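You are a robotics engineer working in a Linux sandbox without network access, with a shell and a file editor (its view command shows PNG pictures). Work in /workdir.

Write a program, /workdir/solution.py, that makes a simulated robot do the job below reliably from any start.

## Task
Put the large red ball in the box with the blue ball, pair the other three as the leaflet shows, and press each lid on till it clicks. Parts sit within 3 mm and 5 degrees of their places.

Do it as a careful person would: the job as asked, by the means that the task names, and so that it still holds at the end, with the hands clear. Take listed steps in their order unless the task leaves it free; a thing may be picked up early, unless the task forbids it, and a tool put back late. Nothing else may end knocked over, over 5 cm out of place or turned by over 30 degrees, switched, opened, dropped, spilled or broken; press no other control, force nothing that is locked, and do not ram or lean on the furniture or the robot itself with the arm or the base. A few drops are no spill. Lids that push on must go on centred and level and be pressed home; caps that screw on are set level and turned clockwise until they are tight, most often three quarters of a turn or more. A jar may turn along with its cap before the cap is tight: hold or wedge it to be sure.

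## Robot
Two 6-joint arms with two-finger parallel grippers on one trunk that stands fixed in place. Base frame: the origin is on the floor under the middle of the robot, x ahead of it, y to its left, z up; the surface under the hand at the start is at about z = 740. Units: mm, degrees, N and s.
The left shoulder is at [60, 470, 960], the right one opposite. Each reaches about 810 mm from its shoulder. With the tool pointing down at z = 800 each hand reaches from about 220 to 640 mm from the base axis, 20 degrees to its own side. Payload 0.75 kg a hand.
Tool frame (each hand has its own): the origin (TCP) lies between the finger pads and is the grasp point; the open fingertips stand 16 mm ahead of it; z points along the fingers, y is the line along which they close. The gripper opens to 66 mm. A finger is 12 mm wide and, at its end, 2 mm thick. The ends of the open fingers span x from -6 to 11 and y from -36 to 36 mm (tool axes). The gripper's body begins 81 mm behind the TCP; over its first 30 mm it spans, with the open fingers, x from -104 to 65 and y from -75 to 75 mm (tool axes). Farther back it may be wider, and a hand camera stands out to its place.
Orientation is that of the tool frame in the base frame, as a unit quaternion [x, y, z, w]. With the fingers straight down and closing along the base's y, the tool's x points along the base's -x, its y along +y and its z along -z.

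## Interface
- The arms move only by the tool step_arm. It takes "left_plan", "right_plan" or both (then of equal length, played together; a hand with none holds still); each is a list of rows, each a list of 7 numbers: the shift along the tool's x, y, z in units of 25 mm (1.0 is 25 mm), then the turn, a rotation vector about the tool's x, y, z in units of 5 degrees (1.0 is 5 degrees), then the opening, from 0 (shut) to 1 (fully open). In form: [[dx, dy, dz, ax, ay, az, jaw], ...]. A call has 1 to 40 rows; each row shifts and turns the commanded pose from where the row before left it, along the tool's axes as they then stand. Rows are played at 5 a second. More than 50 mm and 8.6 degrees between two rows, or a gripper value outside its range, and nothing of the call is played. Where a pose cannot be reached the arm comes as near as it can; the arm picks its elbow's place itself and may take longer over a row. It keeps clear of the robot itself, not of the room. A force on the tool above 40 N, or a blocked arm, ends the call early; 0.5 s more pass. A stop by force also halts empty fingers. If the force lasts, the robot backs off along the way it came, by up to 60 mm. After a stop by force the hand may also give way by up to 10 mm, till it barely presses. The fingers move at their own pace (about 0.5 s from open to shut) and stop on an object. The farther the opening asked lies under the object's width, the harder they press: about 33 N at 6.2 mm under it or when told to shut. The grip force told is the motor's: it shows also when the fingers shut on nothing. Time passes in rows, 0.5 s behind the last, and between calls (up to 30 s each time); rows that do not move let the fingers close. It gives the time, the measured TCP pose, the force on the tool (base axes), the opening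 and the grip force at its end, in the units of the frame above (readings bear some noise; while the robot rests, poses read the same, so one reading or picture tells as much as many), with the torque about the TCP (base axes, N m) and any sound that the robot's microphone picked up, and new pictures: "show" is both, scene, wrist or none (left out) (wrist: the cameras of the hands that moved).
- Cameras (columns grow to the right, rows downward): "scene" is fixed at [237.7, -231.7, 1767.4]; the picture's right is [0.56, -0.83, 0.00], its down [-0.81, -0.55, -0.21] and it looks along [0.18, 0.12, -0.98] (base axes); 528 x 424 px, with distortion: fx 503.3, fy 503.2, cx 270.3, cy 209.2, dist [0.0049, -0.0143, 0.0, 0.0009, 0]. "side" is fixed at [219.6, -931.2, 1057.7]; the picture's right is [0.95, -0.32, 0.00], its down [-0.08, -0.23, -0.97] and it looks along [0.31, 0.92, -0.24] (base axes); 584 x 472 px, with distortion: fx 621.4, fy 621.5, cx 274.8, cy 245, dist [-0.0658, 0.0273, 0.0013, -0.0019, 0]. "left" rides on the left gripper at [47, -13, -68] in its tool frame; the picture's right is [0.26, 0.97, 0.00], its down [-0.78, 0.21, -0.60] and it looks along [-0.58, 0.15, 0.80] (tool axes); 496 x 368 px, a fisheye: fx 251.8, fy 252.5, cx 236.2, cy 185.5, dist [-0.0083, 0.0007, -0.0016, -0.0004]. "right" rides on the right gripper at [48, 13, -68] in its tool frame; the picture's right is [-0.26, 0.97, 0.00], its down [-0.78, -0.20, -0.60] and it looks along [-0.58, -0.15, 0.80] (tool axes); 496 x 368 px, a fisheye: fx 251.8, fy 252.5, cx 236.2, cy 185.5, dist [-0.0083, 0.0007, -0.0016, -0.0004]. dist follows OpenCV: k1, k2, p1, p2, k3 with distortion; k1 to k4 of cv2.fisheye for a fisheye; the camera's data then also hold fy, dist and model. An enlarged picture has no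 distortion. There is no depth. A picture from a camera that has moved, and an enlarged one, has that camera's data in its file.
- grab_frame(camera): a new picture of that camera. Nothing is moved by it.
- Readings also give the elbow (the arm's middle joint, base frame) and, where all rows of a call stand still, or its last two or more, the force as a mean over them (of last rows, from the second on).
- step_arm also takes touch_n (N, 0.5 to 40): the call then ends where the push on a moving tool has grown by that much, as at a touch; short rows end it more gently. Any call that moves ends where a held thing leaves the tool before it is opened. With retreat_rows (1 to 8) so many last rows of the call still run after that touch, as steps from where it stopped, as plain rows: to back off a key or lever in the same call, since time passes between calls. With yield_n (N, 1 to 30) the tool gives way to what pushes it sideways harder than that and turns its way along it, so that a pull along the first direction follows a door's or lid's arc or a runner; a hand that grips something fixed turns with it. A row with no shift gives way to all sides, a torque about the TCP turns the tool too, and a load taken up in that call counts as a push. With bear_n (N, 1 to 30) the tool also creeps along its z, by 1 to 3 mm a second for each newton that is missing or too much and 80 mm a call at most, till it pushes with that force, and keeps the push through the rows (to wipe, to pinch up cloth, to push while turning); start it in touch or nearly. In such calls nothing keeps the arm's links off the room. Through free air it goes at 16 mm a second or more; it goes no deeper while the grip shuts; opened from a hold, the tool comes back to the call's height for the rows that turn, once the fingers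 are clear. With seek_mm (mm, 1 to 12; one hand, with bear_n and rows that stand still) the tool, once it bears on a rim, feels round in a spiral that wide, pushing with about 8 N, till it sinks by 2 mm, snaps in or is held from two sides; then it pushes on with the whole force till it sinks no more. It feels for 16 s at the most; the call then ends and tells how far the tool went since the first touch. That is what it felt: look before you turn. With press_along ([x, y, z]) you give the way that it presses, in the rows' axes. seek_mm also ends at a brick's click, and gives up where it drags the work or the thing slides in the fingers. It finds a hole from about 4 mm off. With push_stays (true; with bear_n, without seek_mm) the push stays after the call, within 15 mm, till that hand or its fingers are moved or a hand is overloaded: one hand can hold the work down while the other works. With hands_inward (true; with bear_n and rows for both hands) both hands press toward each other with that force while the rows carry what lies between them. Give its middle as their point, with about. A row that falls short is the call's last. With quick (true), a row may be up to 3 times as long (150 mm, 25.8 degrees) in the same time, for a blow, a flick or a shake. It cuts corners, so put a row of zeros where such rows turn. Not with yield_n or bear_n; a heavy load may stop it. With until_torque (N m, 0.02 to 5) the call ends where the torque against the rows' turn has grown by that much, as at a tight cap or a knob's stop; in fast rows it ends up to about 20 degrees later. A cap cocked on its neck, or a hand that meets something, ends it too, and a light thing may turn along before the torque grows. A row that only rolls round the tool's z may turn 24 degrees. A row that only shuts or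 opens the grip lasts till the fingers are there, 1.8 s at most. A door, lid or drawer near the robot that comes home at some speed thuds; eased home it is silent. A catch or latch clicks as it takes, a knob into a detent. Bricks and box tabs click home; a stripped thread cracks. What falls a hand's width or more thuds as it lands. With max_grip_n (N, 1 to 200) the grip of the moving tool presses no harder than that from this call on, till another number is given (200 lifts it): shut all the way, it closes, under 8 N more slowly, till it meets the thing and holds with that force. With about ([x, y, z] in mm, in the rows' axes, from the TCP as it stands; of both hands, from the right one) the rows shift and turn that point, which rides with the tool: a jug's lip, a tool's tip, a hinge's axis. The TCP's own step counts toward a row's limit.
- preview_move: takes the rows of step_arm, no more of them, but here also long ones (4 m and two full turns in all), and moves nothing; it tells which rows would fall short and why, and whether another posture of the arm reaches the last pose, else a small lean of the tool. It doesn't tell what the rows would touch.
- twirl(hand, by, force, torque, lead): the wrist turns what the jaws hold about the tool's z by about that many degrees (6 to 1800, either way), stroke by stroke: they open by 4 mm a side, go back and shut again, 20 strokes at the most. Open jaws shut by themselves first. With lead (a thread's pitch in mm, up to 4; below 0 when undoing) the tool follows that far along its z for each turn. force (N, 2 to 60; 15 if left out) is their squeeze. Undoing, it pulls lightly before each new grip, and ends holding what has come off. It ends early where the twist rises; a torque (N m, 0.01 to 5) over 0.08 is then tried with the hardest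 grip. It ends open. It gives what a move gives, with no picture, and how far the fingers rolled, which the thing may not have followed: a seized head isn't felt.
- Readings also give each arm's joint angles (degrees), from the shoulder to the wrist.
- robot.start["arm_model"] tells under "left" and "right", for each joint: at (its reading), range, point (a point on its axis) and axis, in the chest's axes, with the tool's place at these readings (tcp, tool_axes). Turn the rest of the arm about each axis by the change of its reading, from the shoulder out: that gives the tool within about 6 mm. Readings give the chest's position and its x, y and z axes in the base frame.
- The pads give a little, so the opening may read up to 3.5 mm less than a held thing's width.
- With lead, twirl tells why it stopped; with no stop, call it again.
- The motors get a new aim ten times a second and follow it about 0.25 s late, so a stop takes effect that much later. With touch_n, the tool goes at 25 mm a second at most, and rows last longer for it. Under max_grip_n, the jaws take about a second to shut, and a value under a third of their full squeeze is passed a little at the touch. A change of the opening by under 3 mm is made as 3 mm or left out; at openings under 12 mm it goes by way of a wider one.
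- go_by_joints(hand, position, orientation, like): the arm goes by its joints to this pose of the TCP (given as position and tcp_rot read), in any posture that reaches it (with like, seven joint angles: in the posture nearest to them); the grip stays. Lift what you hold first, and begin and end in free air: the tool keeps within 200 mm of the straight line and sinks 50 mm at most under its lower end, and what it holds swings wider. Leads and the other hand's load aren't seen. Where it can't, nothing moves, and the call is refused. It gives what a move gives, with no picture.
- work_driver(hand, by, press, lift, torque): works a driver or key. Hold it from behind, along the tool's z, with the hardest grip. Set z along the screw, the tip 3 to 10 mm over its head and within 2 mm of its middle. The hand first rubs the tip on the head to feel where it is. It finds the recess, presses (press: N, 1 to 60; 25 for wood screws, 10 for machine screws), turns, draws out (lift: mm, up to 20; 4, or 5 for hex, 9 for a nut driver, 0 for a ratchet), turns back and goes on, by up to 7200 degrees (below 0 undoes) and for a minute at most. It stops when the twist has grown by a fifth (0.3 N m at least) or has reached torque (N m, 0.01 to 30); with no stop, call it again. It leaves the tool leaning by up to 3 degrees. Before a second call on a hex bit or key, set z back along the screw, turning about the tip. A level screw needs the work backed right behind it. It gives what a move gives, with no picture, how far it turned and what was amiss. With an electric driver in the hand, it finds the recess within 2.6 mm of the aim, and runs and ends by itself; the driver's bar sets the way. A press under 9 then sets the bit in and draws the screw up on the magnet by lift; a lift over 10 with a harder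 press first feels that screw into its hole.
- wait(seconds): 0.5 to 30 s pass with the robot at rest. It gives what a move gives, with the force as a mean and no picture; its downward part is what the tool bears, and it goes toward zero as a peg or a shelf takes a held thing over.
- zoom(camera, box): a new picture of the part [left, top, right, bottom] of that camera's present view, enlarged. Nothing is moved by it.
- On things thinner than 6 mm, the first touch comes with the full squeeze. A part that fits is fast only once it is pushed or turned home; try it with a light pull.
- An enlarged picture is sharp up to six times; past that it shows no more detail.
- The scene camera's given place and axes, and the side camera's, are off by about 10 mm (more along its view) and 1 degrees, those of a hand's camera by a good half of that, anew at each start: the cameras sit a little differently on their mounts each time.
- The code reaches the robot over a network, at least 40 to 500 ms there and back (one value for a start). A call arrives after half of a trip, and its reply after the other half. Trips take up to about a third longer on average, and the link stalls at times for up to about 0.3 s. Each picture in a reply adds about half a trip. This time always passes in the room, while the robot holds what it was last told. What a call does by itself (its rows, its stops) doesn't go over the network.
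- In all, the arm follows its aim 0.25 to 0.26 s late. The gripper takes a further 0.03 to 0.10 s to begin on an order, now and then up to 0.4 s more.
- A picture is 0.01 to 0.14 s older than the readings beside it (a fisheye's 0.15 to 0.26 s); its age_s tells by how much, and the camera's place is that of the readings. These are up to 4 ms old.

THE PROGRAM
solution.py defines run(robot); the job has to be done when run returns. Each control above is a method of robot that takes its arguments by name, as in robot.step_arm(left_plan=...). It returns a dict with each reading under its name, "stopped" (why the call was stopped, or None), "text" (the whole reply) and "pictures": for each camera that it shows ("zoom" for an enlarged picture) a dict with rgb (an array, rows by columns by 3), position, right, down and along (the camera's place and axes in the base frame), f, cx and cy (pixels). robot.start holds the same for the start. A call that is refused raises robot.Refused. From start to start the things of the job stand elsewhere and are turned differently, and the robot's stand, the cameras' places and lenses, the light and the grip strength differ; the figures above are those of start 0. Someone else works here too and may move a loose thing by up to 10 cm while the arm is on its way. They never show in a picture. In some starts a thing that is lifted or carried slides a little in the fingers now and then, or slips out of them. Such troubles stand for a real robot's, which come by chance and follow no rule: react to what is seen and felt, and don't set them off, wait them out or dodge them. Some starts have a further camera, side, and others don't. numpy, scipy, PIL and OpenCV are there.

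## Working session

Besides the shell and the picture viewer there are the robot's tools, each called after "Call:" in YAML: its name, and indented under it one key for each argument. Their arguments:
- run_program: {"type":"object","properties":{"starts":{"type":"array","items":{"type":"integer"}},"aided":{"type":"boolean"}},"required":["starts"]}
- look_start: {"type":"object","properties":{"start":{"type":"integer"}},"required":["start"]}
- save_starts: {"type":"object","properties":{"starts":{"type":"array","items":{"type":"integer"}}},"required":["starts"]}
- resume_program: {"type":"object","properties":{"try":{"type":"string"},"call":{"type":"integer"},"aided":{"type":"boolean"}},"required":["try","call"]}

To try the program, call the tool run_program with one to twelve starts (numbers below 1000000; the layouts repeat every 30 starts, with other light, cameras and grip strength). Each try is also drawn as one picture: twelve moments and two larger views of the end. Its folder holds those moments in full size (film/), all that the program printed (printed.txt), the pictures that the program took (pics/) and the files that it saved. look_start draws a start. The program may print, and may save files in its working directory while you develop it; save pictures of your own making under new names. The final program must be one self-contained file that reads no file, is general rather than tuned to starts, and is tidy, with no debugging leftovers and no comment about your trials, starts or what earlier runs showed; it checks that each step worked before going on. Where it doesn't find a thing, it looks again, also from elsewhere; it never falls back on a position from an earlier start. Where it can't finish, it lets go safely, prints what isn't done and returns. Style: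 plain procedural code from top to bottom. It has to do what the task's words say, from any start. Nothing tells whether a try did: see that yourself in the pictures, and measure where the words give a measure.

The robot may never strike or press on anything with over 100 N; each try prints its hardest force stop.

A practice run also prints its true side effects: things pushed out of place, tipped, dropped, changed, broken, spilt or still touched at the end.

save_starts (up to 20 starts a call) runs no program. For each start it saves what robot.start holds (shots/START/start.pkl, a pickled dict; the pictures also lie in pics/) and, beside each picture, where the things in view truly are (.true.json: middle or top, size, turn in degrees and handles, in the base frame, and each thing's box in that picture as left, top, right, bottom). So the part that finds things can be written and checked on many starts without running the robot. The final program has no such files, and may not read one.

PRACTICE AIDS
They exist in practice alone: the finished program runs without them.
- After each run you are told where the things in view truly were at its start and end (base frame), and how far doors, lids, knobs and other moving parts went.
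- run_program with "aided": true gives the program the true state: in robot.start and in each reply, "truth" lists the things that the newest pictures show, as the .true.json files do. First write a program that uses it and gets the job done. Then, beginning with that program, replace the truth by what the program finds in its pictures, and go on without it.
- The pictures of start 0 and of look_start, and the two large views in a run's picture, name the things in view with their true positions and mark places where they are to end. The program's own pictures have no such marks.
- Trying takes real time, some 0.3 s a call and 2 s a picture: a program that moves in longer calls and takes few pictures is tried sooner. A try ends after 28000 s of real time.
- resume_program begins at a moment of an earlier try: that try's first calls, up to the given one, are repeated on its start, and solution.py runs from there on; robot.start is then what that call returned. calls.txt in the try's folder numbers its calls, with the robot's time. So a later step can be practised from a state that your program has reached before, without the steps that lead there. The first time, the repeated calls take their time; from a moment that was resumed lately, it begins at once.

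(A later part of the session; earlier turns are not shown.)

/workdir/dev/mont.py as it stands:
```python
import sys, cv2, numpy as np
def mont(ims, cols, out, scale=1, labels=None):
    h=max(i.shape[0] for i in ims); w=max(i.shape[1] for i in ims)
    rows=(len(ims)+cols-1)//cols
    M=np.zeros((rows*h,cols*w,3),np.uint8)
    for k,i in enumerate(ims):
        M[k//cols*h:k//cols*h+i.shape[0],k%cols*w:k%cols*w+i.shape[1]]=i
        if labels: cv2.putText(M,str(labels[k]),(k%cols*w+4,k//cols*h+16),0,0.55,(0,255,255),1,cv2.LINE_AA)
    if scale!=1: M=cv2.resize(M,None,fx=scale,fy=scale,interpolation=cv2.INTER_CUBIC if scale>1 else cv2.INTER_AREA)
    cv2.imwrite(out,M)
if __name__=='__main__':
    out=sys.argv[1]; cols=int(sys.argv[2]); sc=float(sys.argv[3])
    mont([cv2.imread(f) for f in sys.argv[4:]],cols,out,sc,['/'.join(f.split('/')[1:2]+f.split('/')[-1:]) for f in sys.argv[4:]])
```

View /workdir/tmp/a.png

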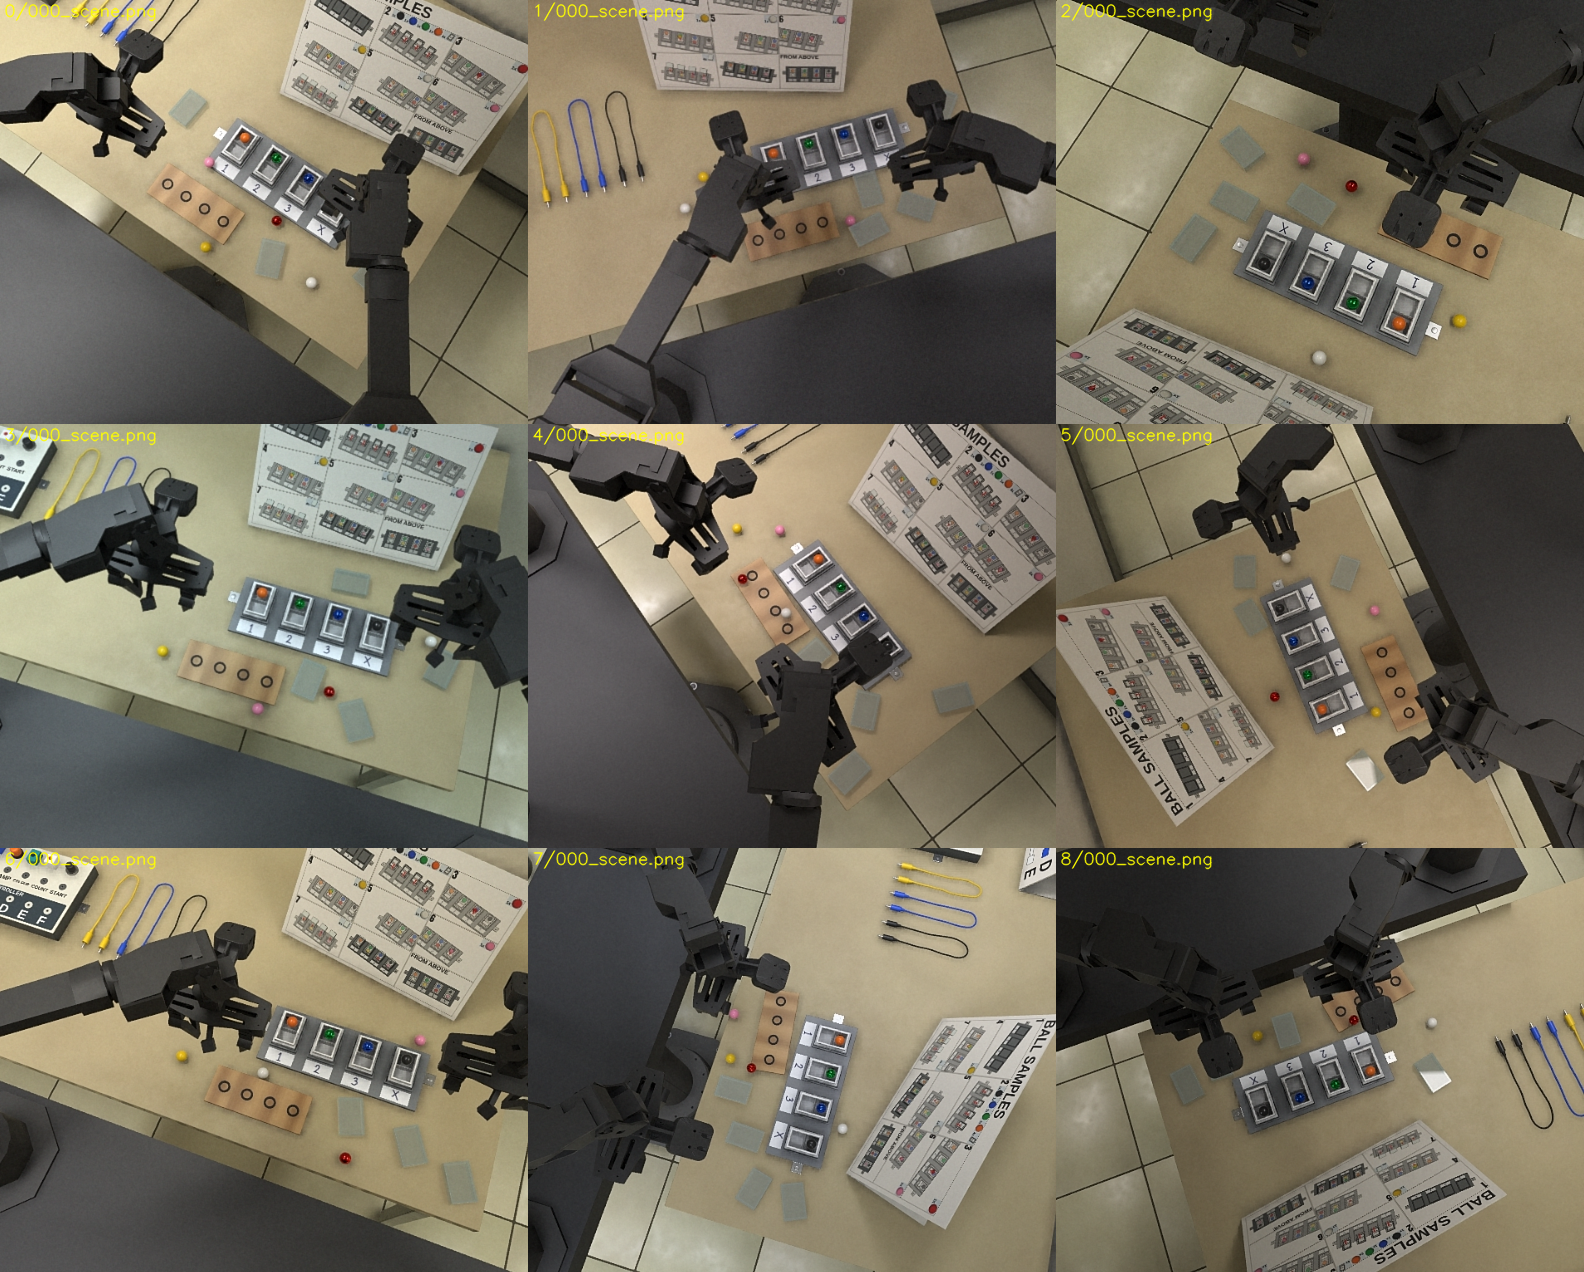

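View /workdir/tmp/b.png

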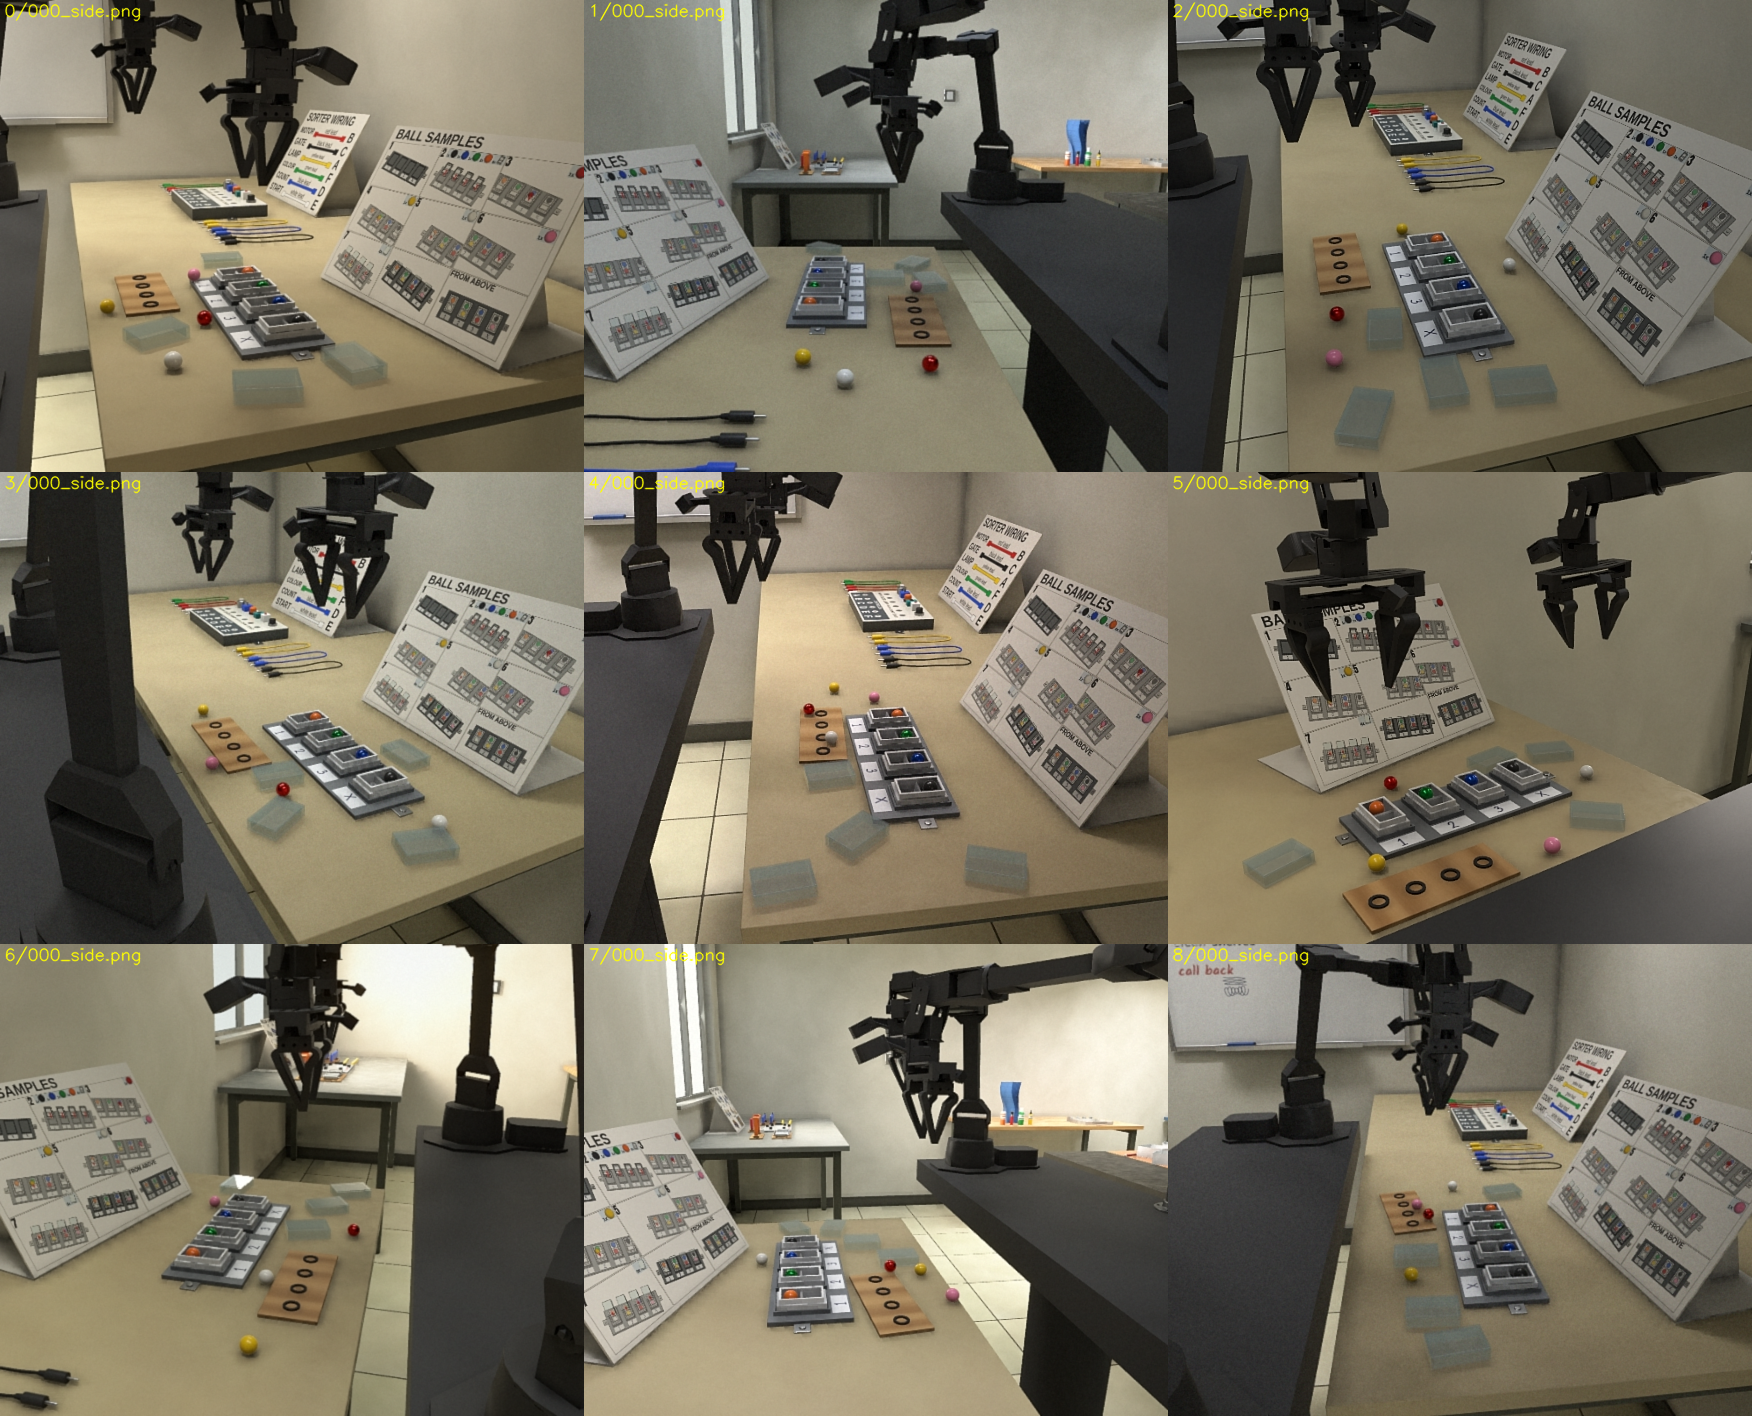

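View /workdir/tmp/c.png

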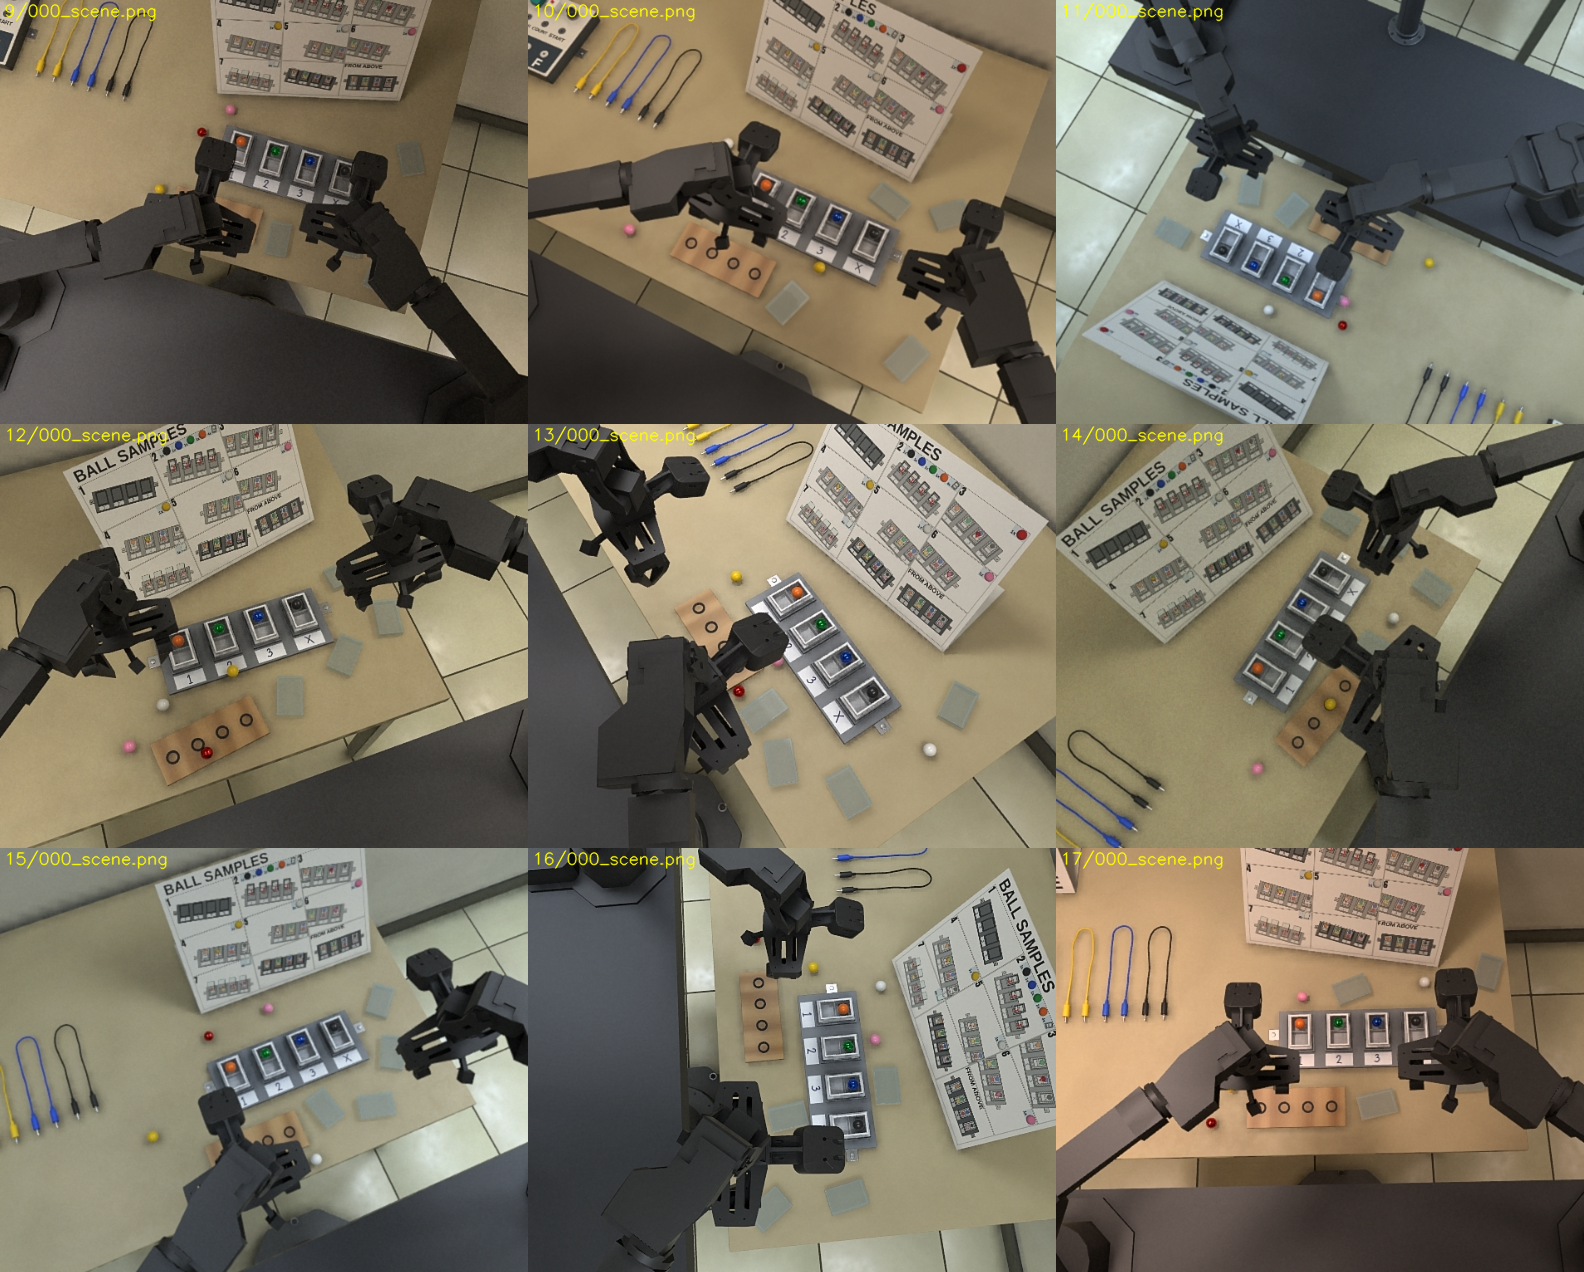

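View /workdir/tmp/d.png

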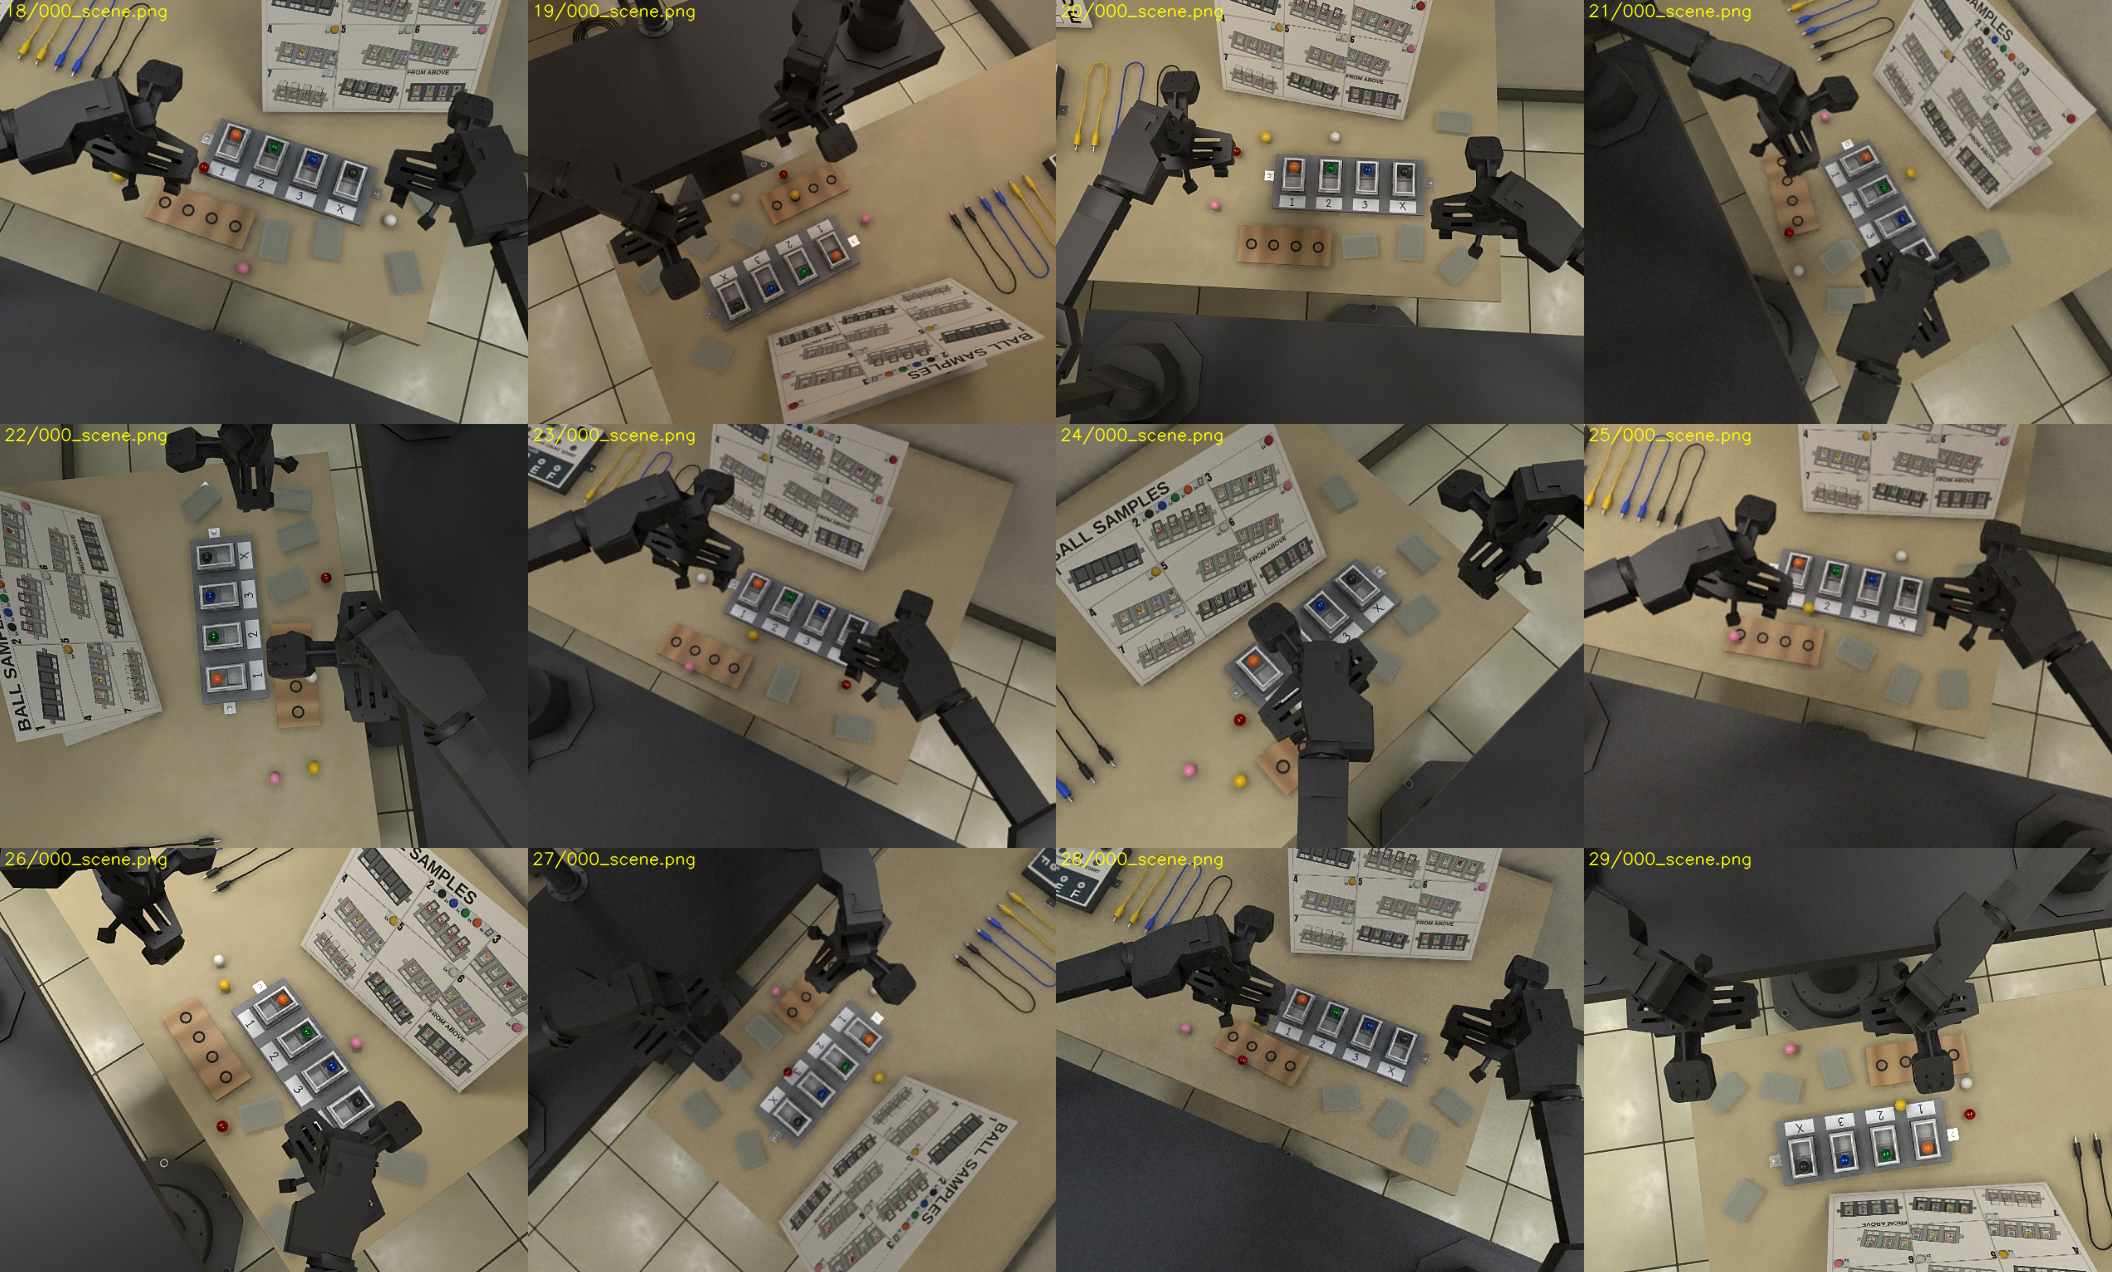

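```bash
cd /workdir; cat > dev/truth.py <<'E'
import json,glob,pickle
def truth(s):
    T={}
    for f in glob.glob(f'/workdir/shots/{s}/pics/*.true.json'):
        for t in json.load(open(f))['things']:
            T[(t['name'],tuple(t['centre']))]=t
    return list(T.values())
if __name__=='__main__':
  for s in range(30):
    T=truth(s)
    d=pickle.load(open(f'shots/{s}/start.pkl','rb'))
    bx=[t for t in T if t['name']=='sample box']
    f=lambda t:'(%d,%d,%d|%d)'%(*t['centre'],t['yaw'])
    g=lambda t:'(%d,%d,%d)'%tuple(t['centre'])
    print(s,'side' in d['pictures'],'B',f(bx[0]),f(bx[-1]),'ball',*[g(t) for t in T if t['name']=='large ball' and not any(abs(t['centre'][0]-b['centre'][0])<25 and abs(t['centre'][1]-b['centre'][1])<15 for b in bx)],'lid',*[f(t)+('T%d'%t['tilt'] if t['tilt'] else '') for t in T if t['name']=='box lid'], set(t['name'] for t in T)-{'sample box','large ball','box lid'}, d['pictures']['scene']['position'].round(),d['pictures']['scene']['f'])
E
python3 dev/truth.py
cat > solution.py <<'E'
import numpy as np
def run(robot):
    for cam,box in [('scene',[280,0,528,180]),('scene',[390,105,480,175]),('side',[420,260,530,350]),('side',[380,120,584,280]),('side',[240,290,340,365]),('side',[220,350,320,425]),('scene',[210,115,300,190]),('scene',[230,225,320,295])]:
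        r=robot.zoom(camera=cam,box=box)
        print(r['text'], {k:(v if k!='rgb' else v.shape) for k,v in r['pictures']['zoom'].items()})
    print(r.keys())
    print([a for a in dir(robot)])
E
```

```text
0 True B (485,30,759|-90) (485,-210,759|-90) ball (326,-252,751) (266,-34,751) (393,-124,751) (416,63,759) lid (492,176,749|-94) (320,-156,749|-69) (413,-344,749|77) (529,-318,749|5) set() [ 238. -232. 1767.] 503.3
1 True B (485,130,759|-90) (485,-110,759|-90) ball (439,345,751) (496,290,751) (330,308,751) (317,10,751) lid (287,-23,749|-169) (371,-47,749|-91) (308,-135,749|-35) (506,-260,749|-127) set() [ 231.  167. 1771.] 475.8
2 True B (485,230,759|-90) (485,-10,759|-90) ball (601,136,751) (456,318,751) (310,66,751) (297,-34,751) lid (508,-143,749|-99) (371,15,749|-9) (322,-145,749|-24) (421,-109,749|176) set() [ 648.  184. 1644.] 536.3
3 True B (485,30,759|-90) (485,-210,759|-90) ball (505,-322,751) (328,181,751) (345,-153,751) (273,-32,751) lid (357,-108,749|-96) (306,-214,749|121) (457,-352,749|-104) (584,-138,749|5) set() [  81.  -94. 1708.] 512.9
4 True B (535,80,759|-90) (535,-160,759|-90) ball (424,24,757) (452,251,751) (393,143,757) (527,191,751) lid (411,-83,749|-85) (434,-236,749|130) (334,-313,749|97) (594,-322,749|-112) set() [ 273. -220. 1722.] 475.9
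5 True B (485,30,759|-90) (485,-210,759|-90) ball (444,-316,751) (396,82,751) (586,-35,751) (307,-125,751) lid (467,183,749|16) (334,-230,749|138) (569,-218,749|9) (542,-322,749|-22) set() [ 482.    6. 1730.] 439.9
6 True B (485,80,759|-90) (485,-160,759|-90) ball (381,99,751) (359,267,751) (276,-104,751) (556,-176,751) lid (356,-91,749|-71) (340,-211,749|-61) (305,-313,749|-65) (546,-287,749|174) set() [  67.  -35. 1738.] 515.3
7 True B (535,130,759|-90) (535,-110,759|-90) ball (608,-59,751) (323,24,751) (377,15,757) (298,129,751) lid (352,-42,749|-90) (409,-135,749|-93) (460,-232,749|-15) (548,-234,749|22) set() [ 552. -178. 1760.] 453.6
8 True B (435,130,759|-90) (435,-110,759|-90) ball (396,300,751) (289,-70,751) (331,140,757) (311,189,757) lid (500,255,749|101) (315,-169,749|-93) (300,-8,749|87) (338,-245,749|98) set() [ 582.  -20. 1690.] 452.9
9 True B (485,130,759|-90) (485,-110,759|-90) ball (379,-260,751) (350,274,751) (500,223,751) (569,177,751) lid (316,-8,749|-85) (360,-165,749|92) (288,-250,749|-9) (572,-244,749|-65) set() [ 239.   -5. 1748.] 454.4
10 True B (485,130,759|-90) (485,-110,759|-90) ball (557,251,751) (395,-41,751) (591,163,751) (300,340,751) lid (608,-233,749|-137) (307,-15,749|71) (583,-110,749|164) (310,-257,749|69) set() [ 172. -124. 1728.] 509.5
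11 True B (435,80,759|-90) (435,-160,759|-90) ball (526,-6,751) (272,277,751) (485,158,751) (436,141,757) lid (295,-63,749|-105) (293,-173,749|-72) (301,-280,749|-18) (463,-288,749|-2) set() [ 582.  172. 2063.] 579.2
12 True B (485,80,759|-90) (485,-160,759|-90) ball (394,140,751) (412,1,759) (283,89,757) (340,215,751) lid (333,-84,749|-110) (375,-211,749|47) (421,-321,749|-103) (541,-279,749|-173) set() [  98.   47. 1656.] 510.1
13 True B (535,130,759|-90) (535,-110,759|-90) ball (575,-244,751) (475,231,751) (357,25,751) (446,38,751) lid (375,-30,749|-86) (351,-122,749|156) (418,-224,749|-4) (667,-210,749|-64) set() [ 256. -304. 1697.] 554.6
14 True B (485,130,759|-90) (485,-110,759|-90) ball (327,-105,751) (343,112,757) (392,-25,751) (395,290,751) lid (325,-31,749|-89) (536,-235,749|88) (292,-205,749|84) (416,-252,749|-88) set() [ 295.  183. 1710.] 486.4
15 True B (535,30,759|-90) (535,-210,759|-90) ball (308,-59,751) (478,229,751) (641,48,751) (652,-96,751) lid (397,-118,749|-76) (361,-219,749|165) (453,-303,749|-119) (573,-335,749|-131) set() [ 237.   79. 1722.] 490.4
16 True B (485,130,759|-90) (485,-110,759|-90) ball (588,179,751) (450,235,751) (331,316,751) (560,62,751) lid (367,-80,749|-83) (570,-37,749|178) (316,-250,749|-54) (464,-242,749|102) set() [ 382. -200. 1686.] 472.7
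17 True B (485,80,759|-90) (485,-160,759|-90) ball (591,-185,751) (373,221,751) (302,260,751) (565,75,751) lid (578,-30,749|-159) (332,-74,749|12) (379,-252,749|3) (610,-321,749|-110) set() [ 176.   14. 1752.] 515.3
18 True B (535,80,759|-90) (535,-160,759|-90) ball (487,-254,751) (399,268,751) (468,115,759) (308,-24,751) lid (377,-61,749|-81) (411,-156,749|-79) (400,-306,749|118) (560,-298,749|-42) set() [ 132. -138. 1712.] 526.7
19 True B (485,130,759|-90) (485,-110,759|-90) ball (271,-10,751) (329,116,757) (268,116,751) (454,234,751) lid (362,-20,749|128) (334,-127,749|116) (564,-197,749|133) (358,-240,749|16) set() [ 668.  -48. 1717.] 444.1
20 True B (485,230,759|-90) (485,-10,759|-90) ball (578,144,751) (571,299,751) (535,363,751) (410,399,751) lid (337,80,749|-173) (306,-127,749|46) (350,-28,749|88) (624,-119,749|-4) set() [ 203.  118. 1760.] 476.5
21 True B (485,130,759|-90) (485,-110,759|-90) ball (261,-25,751) (572,56,751) (279,55,757) (470,271,751) lid (352,-37,749|-80) (319,-124,749|63) (638,-174,749|168) (304,-233,749|-43) set() [ 272. -258. 1700.] 470.8
22 True B (485,30,759|-90) (485,-210,759|-90) ball (326,45,757) (341,211,751) (273,-146,751) (414,222,751) lid (351,-139,749|108) (506,-331,749|129) (321,-317,749|77) (320,-238,749|103) set() [ 392.  133. 1719.] 513.3
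23 True B (485,230,759|-90) (485,-10,759|-90) ball (463,358,751) (388,186,751) (374,-45,751) (265,275,757) lid (320,77,749|-86) (554,-112,749|54) (298,-96,749|-165) (405,-131,749|133) set() [ 116.  -59. 1728.] 475.9
24 True B (535,180,759|-90) (535,-60,759|-90) ball (439,170,751) (411,330,751) (490,265,751) (481,381,751) lid (403,15,749|-72) (421,-102,749|-5) (715,-180,749|77) (508,-198,749|-93) set() [ 220.  307. 1750.] 579.2
25 True B (485,130,759|-90) (485,-110,759|-90) ball (571,-77,751) (411,86,759) (483,-201,751) (318,219,759) lid (344,-28,749|164) (301,-136,749|-101) (316,-237,749|104) (567,-239,749|19) set() [ 164.  -69. 1694.] 476.1
26 True B (535,180,759|-90) (535,-60,759|-90) ball (498,327,751) (478,275,751) (324,43,751) (619,34,751) lid (394,24,749|-107) (405,-108,749|-76) (317,-167,749|-176) (550,-195,749|-139) set() [ 314. -150. 1695.] 519.2
27 True B (485,180,759|-90) (485,-60,759|-90) ball (439,281,751) (573,132,751) (413,8,759) (270,132,751) lid (312,41,749|87) (321,-75,749|81) (323,-181,749|81) (462,-174,749|59) set() [ 482.  -57. 1716.] 428.0
28 True B (485,30,759|-90) (485,-210,759|-90) ball (558,-316,751) (422,104,751) (325,94,757) (345,243,751) lid (330,-132,749|26) (331,-243,749|-105) (305,-319,749|87) (404,-356,749|-20) set() [ 133. -184. 1683.] 458.5
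29 True B (535,130,759|-90) (535,-110,759|-90) ball (439,227,751) (463,92,759) (500,224,751) (322,-106,751) lid (372,-26,749|-82) (395,-136,749|160) (389,-247,749|39) (600,-237,749|-132) set() [ 452.   14. 1769.] 507.8
```

Call:
run_program:
  starts: [0]
  aided: true

```text
start 0: the program ran to its end; ended at 1 s after 8 calls; force stops 0; side effects: none; picture: runs/004_start0/film.png
truly, at the start (base frame, mm): sample box middle [485.0, 30.0, 759.0], turned -90.0 degrees; large ball middle [502.0, 30.0, 763.0], turned -90.0 degrees; sample box middle [485.0, -50.0, 759.0], turned -90.0 degrees; large ball middle [502.0, -50.0, 763.0], turned -90.0 degrees; sample box middle [485.0, -130.0, 759.0], turned -90.0 degrees; large ball middle [502.0, -130.0, 763.0], turned -90.0 degrees; sample box middle [485.0, -210.0, 759.0], turned -90.0 degrees; large ball middle [502.0, -210.0, 763.0], turned -90.0 degrees; large ball middle [326.0, -252.0, 751.0], turned 107.0 degrees; large ball middle [266.0, -34.0, 751.0], turned -162.0 degrees; large ball middle [393.0, -124.0, 751.0], turned -92.0 degrees; large ball middle [416.0, 63.0, 759.0], turned 115.0 degrees; box lid middle [492.0, 176.0, 749.0], turned -94.0 degrees; box lid middle [320.0, -156.0, 749.0], turned -69.0 degrees; box lid middle [413.0, -344.0, 749.0], turned 77.0 degrees; box lid middle [529.0, -318.0, 749.0], turned 5.0 degrees
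truly, at the end (base frame, mm): sample box middle [485.0, 30.0, 759.0], turned -90.0 degrees; large ball middle [502.0, 30.0, 763.0], turned -90.0 degrees; sample box middle [485.0, -50.0, 759.0], turned -90.0 degrees; large ball middle [502.0, -50.0, 763.0], turned -90.0 degrees; sample box middle [485.0, -130.0, 759.0], turned -90.0 degrees; large ball middle [502.0, -130.0, 763.0], turned -90.0 degrees; sample box middle [485.0, -210.0, 759.0], turned -90.0 degrees; large ball middle [502.0, -210.0, 763.0], turned -90.0 degrees; large ball middle [326.0, -252.0, 751.0], turned 107.0 degrees; large ball middle [266.0, -34.0, 751.0], turned -162.0 degrees; large ball middle [393.0, -124.0, 751.0], turned -92.0 degrees; large ball middle [416.0, 63.0, 759.0], turned 115.0 degrees; box lid middle [492.0, 176.0, 749.0], turned -94.0 degrees; box lid middle [320.0, -156.0, 749.0], turned -69.0 degrees; box lid middle [413.0, -344.0, 749.0], turned 77.0 degrees; box lid middle [529.0, -318.0, 749.0], turned 5.0 degrees
long': array([ 0.1757,  0.1201, -0.9771]), 'f': 2960.1, 'cx': -703.5, 'cy': 619.0, 'age_s': 0.072, 'rgb': (425, 528, 3)}
5.17 times; it has an f, cx and cy of its own {'position': array([ 219.6, -931.2, 1057.7]), 'right': array([ 0.949 , -0.3154,  0.    ]), 'down': array([-0.0765, -0.2301, -0.9702]), 'along': array([ 0.3059,  0.9207, -0.2424]), 'f': 3213.9, 'cx': -755.0, 'cy': -76.2, 'age_s': 0.056, 'rgb': (475, 584, 3)}
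2.78 times; it has an f, cx and cy of its own {'position': array([ 219.6, -931.2, 1057.7]), 'right': array([ 0.949 , -0.3154,  0.    ]), 'down': array([-0.0765, -0.2301, -0.9702]), 'along': array([ 0.3059,  0.9207, -0.2424]), 'f': 1725.8, 'cx': -293.2, 'cy': 365.6, 'age_s': 0.053, 'rgb': (475, 584, 3)}
5.82 times; it has an f, cx and cy of its own {'position': array([ 219.6, -931.2, 1057.7]), 'right': array([ 0.949 , -0.3154,  0.    ]), 'down': array([-0.0765, -0.2301, -0.9702]), 'along': array([ 0.3059,  0.9207, -0.2424]), 'f': 3619.5, 'cx': 202.6, 'cy': -244.0, 'age_s': 0.04, 'rgb': (475, 584, 3)}
5.81 times; it has an f, cx and cy of its own {'position': array([ 219.6, -931.2, 1057.7]), 'right': array([ 0.949 , -0.3154,  0.    ]), 'down': array([-0.0765, -0.2301, -0.9702]), 'along': array([ 0.3059,  0.9207, -0.2424]), 'f': 3613.3, 'cx': 319.3, 'cy': -594.0, 'age_s': 0.036, 'rgb': (475, 584, 3)}
5.67 times; it has an f, cx and cy of its own {'position': array([ 237.7, -231.7, 1767.4]), 'right': array([ 0.5645, -0.8255,  0.    ]), 'down': array([-0.8065, -0.5515, -0.2128]), 'along': array([ 0.1757,  0.1201, -0.9771]), 'f': 2852.2, 'cx': 350.5, 'cy': 533.6, 'age_s': 0.046, 'rgb': (425, 528, 3)}
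5.87 times; it has an f, cx and cy of its own {'position': array([ 237.7, -231.7, 1767.4]), 'right': array([ 0.5645, -0.8255,  0.    ]), 'down': array([-0.8065, -0.5515, -0.2128]), 'along': array([ 0.1757,  0.1201, -0.9771]), 'f': 2954.6, 'cx': 236.4, 'cy': -85.7, 'age_s': 0.043, 'rgb': (425, 528, 3)}
dict_keys(['stopped', 'text', '5.87 times; it has an f, cx and cy of its own', 'truth', 'pictures'])
['Refused', '__class__', '__delattr__', '__dict__', '__dir__', '__doc__', '__eq__', '__firstlineno__', '__format__', '__ge__', '__getattr__', '__getattribute__', '__getstate__', '__gt__', '__hash__', '__init__', '__init_subclass__', '__le__', '__lt__', '__module__', '__ne__', '__new__', '__reduce__', '__reduce_ex__', '__repr__', '__setattr__', '__sizeof__', '__static_attributes__', '__str__', '__subclasshook__', '__weakref__', '_answer', '_n', 'start']
```

```bash
cd /workdir; ls -R runs/004_start0; cat runs/004_start0/calls.txt; python3 dev/mont.py tmp/a.png 3 1 runs/004_start0/pics/*zoom*.png
```

```text
runs/004_start0:
calls.txt
film
film.png
pics
printed.txt
solution.py

runs/004_start0/film:
00_0s.png
01_0s.png
02_0s.png
03_0s.png
04_0s.png
05_0s.png
06_1s.png
07_1s.png
08_1s.png
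09_1s.png
10_1s.png
11_1s.png

runs/004_start0/pics:
000_left.json
000_left.png
000_right.json
000_right.png
000_scene.json
000_scene.png
000_side.json
000_side.png
001_zoom.json
001_zoom.png
002_zoom.json
002_zoom.png
003_zoom.json
003_zoom.png
004_zoom.json
004_zoom.png
005_zoom.json
005_zoom.png
006_zoom.json
006_zoom.png
007_zoom.json
007_zoom.png
008_zoom.json
008_zoom.png
1 0.1 s zoom
2 0.2 s zoom
3 0.3 s zoom
4 0.5 s zoom
5 0.6 s zoom
6 0.7 s zoom
7 0.8 s zoom
8 1.0 s zoom
```

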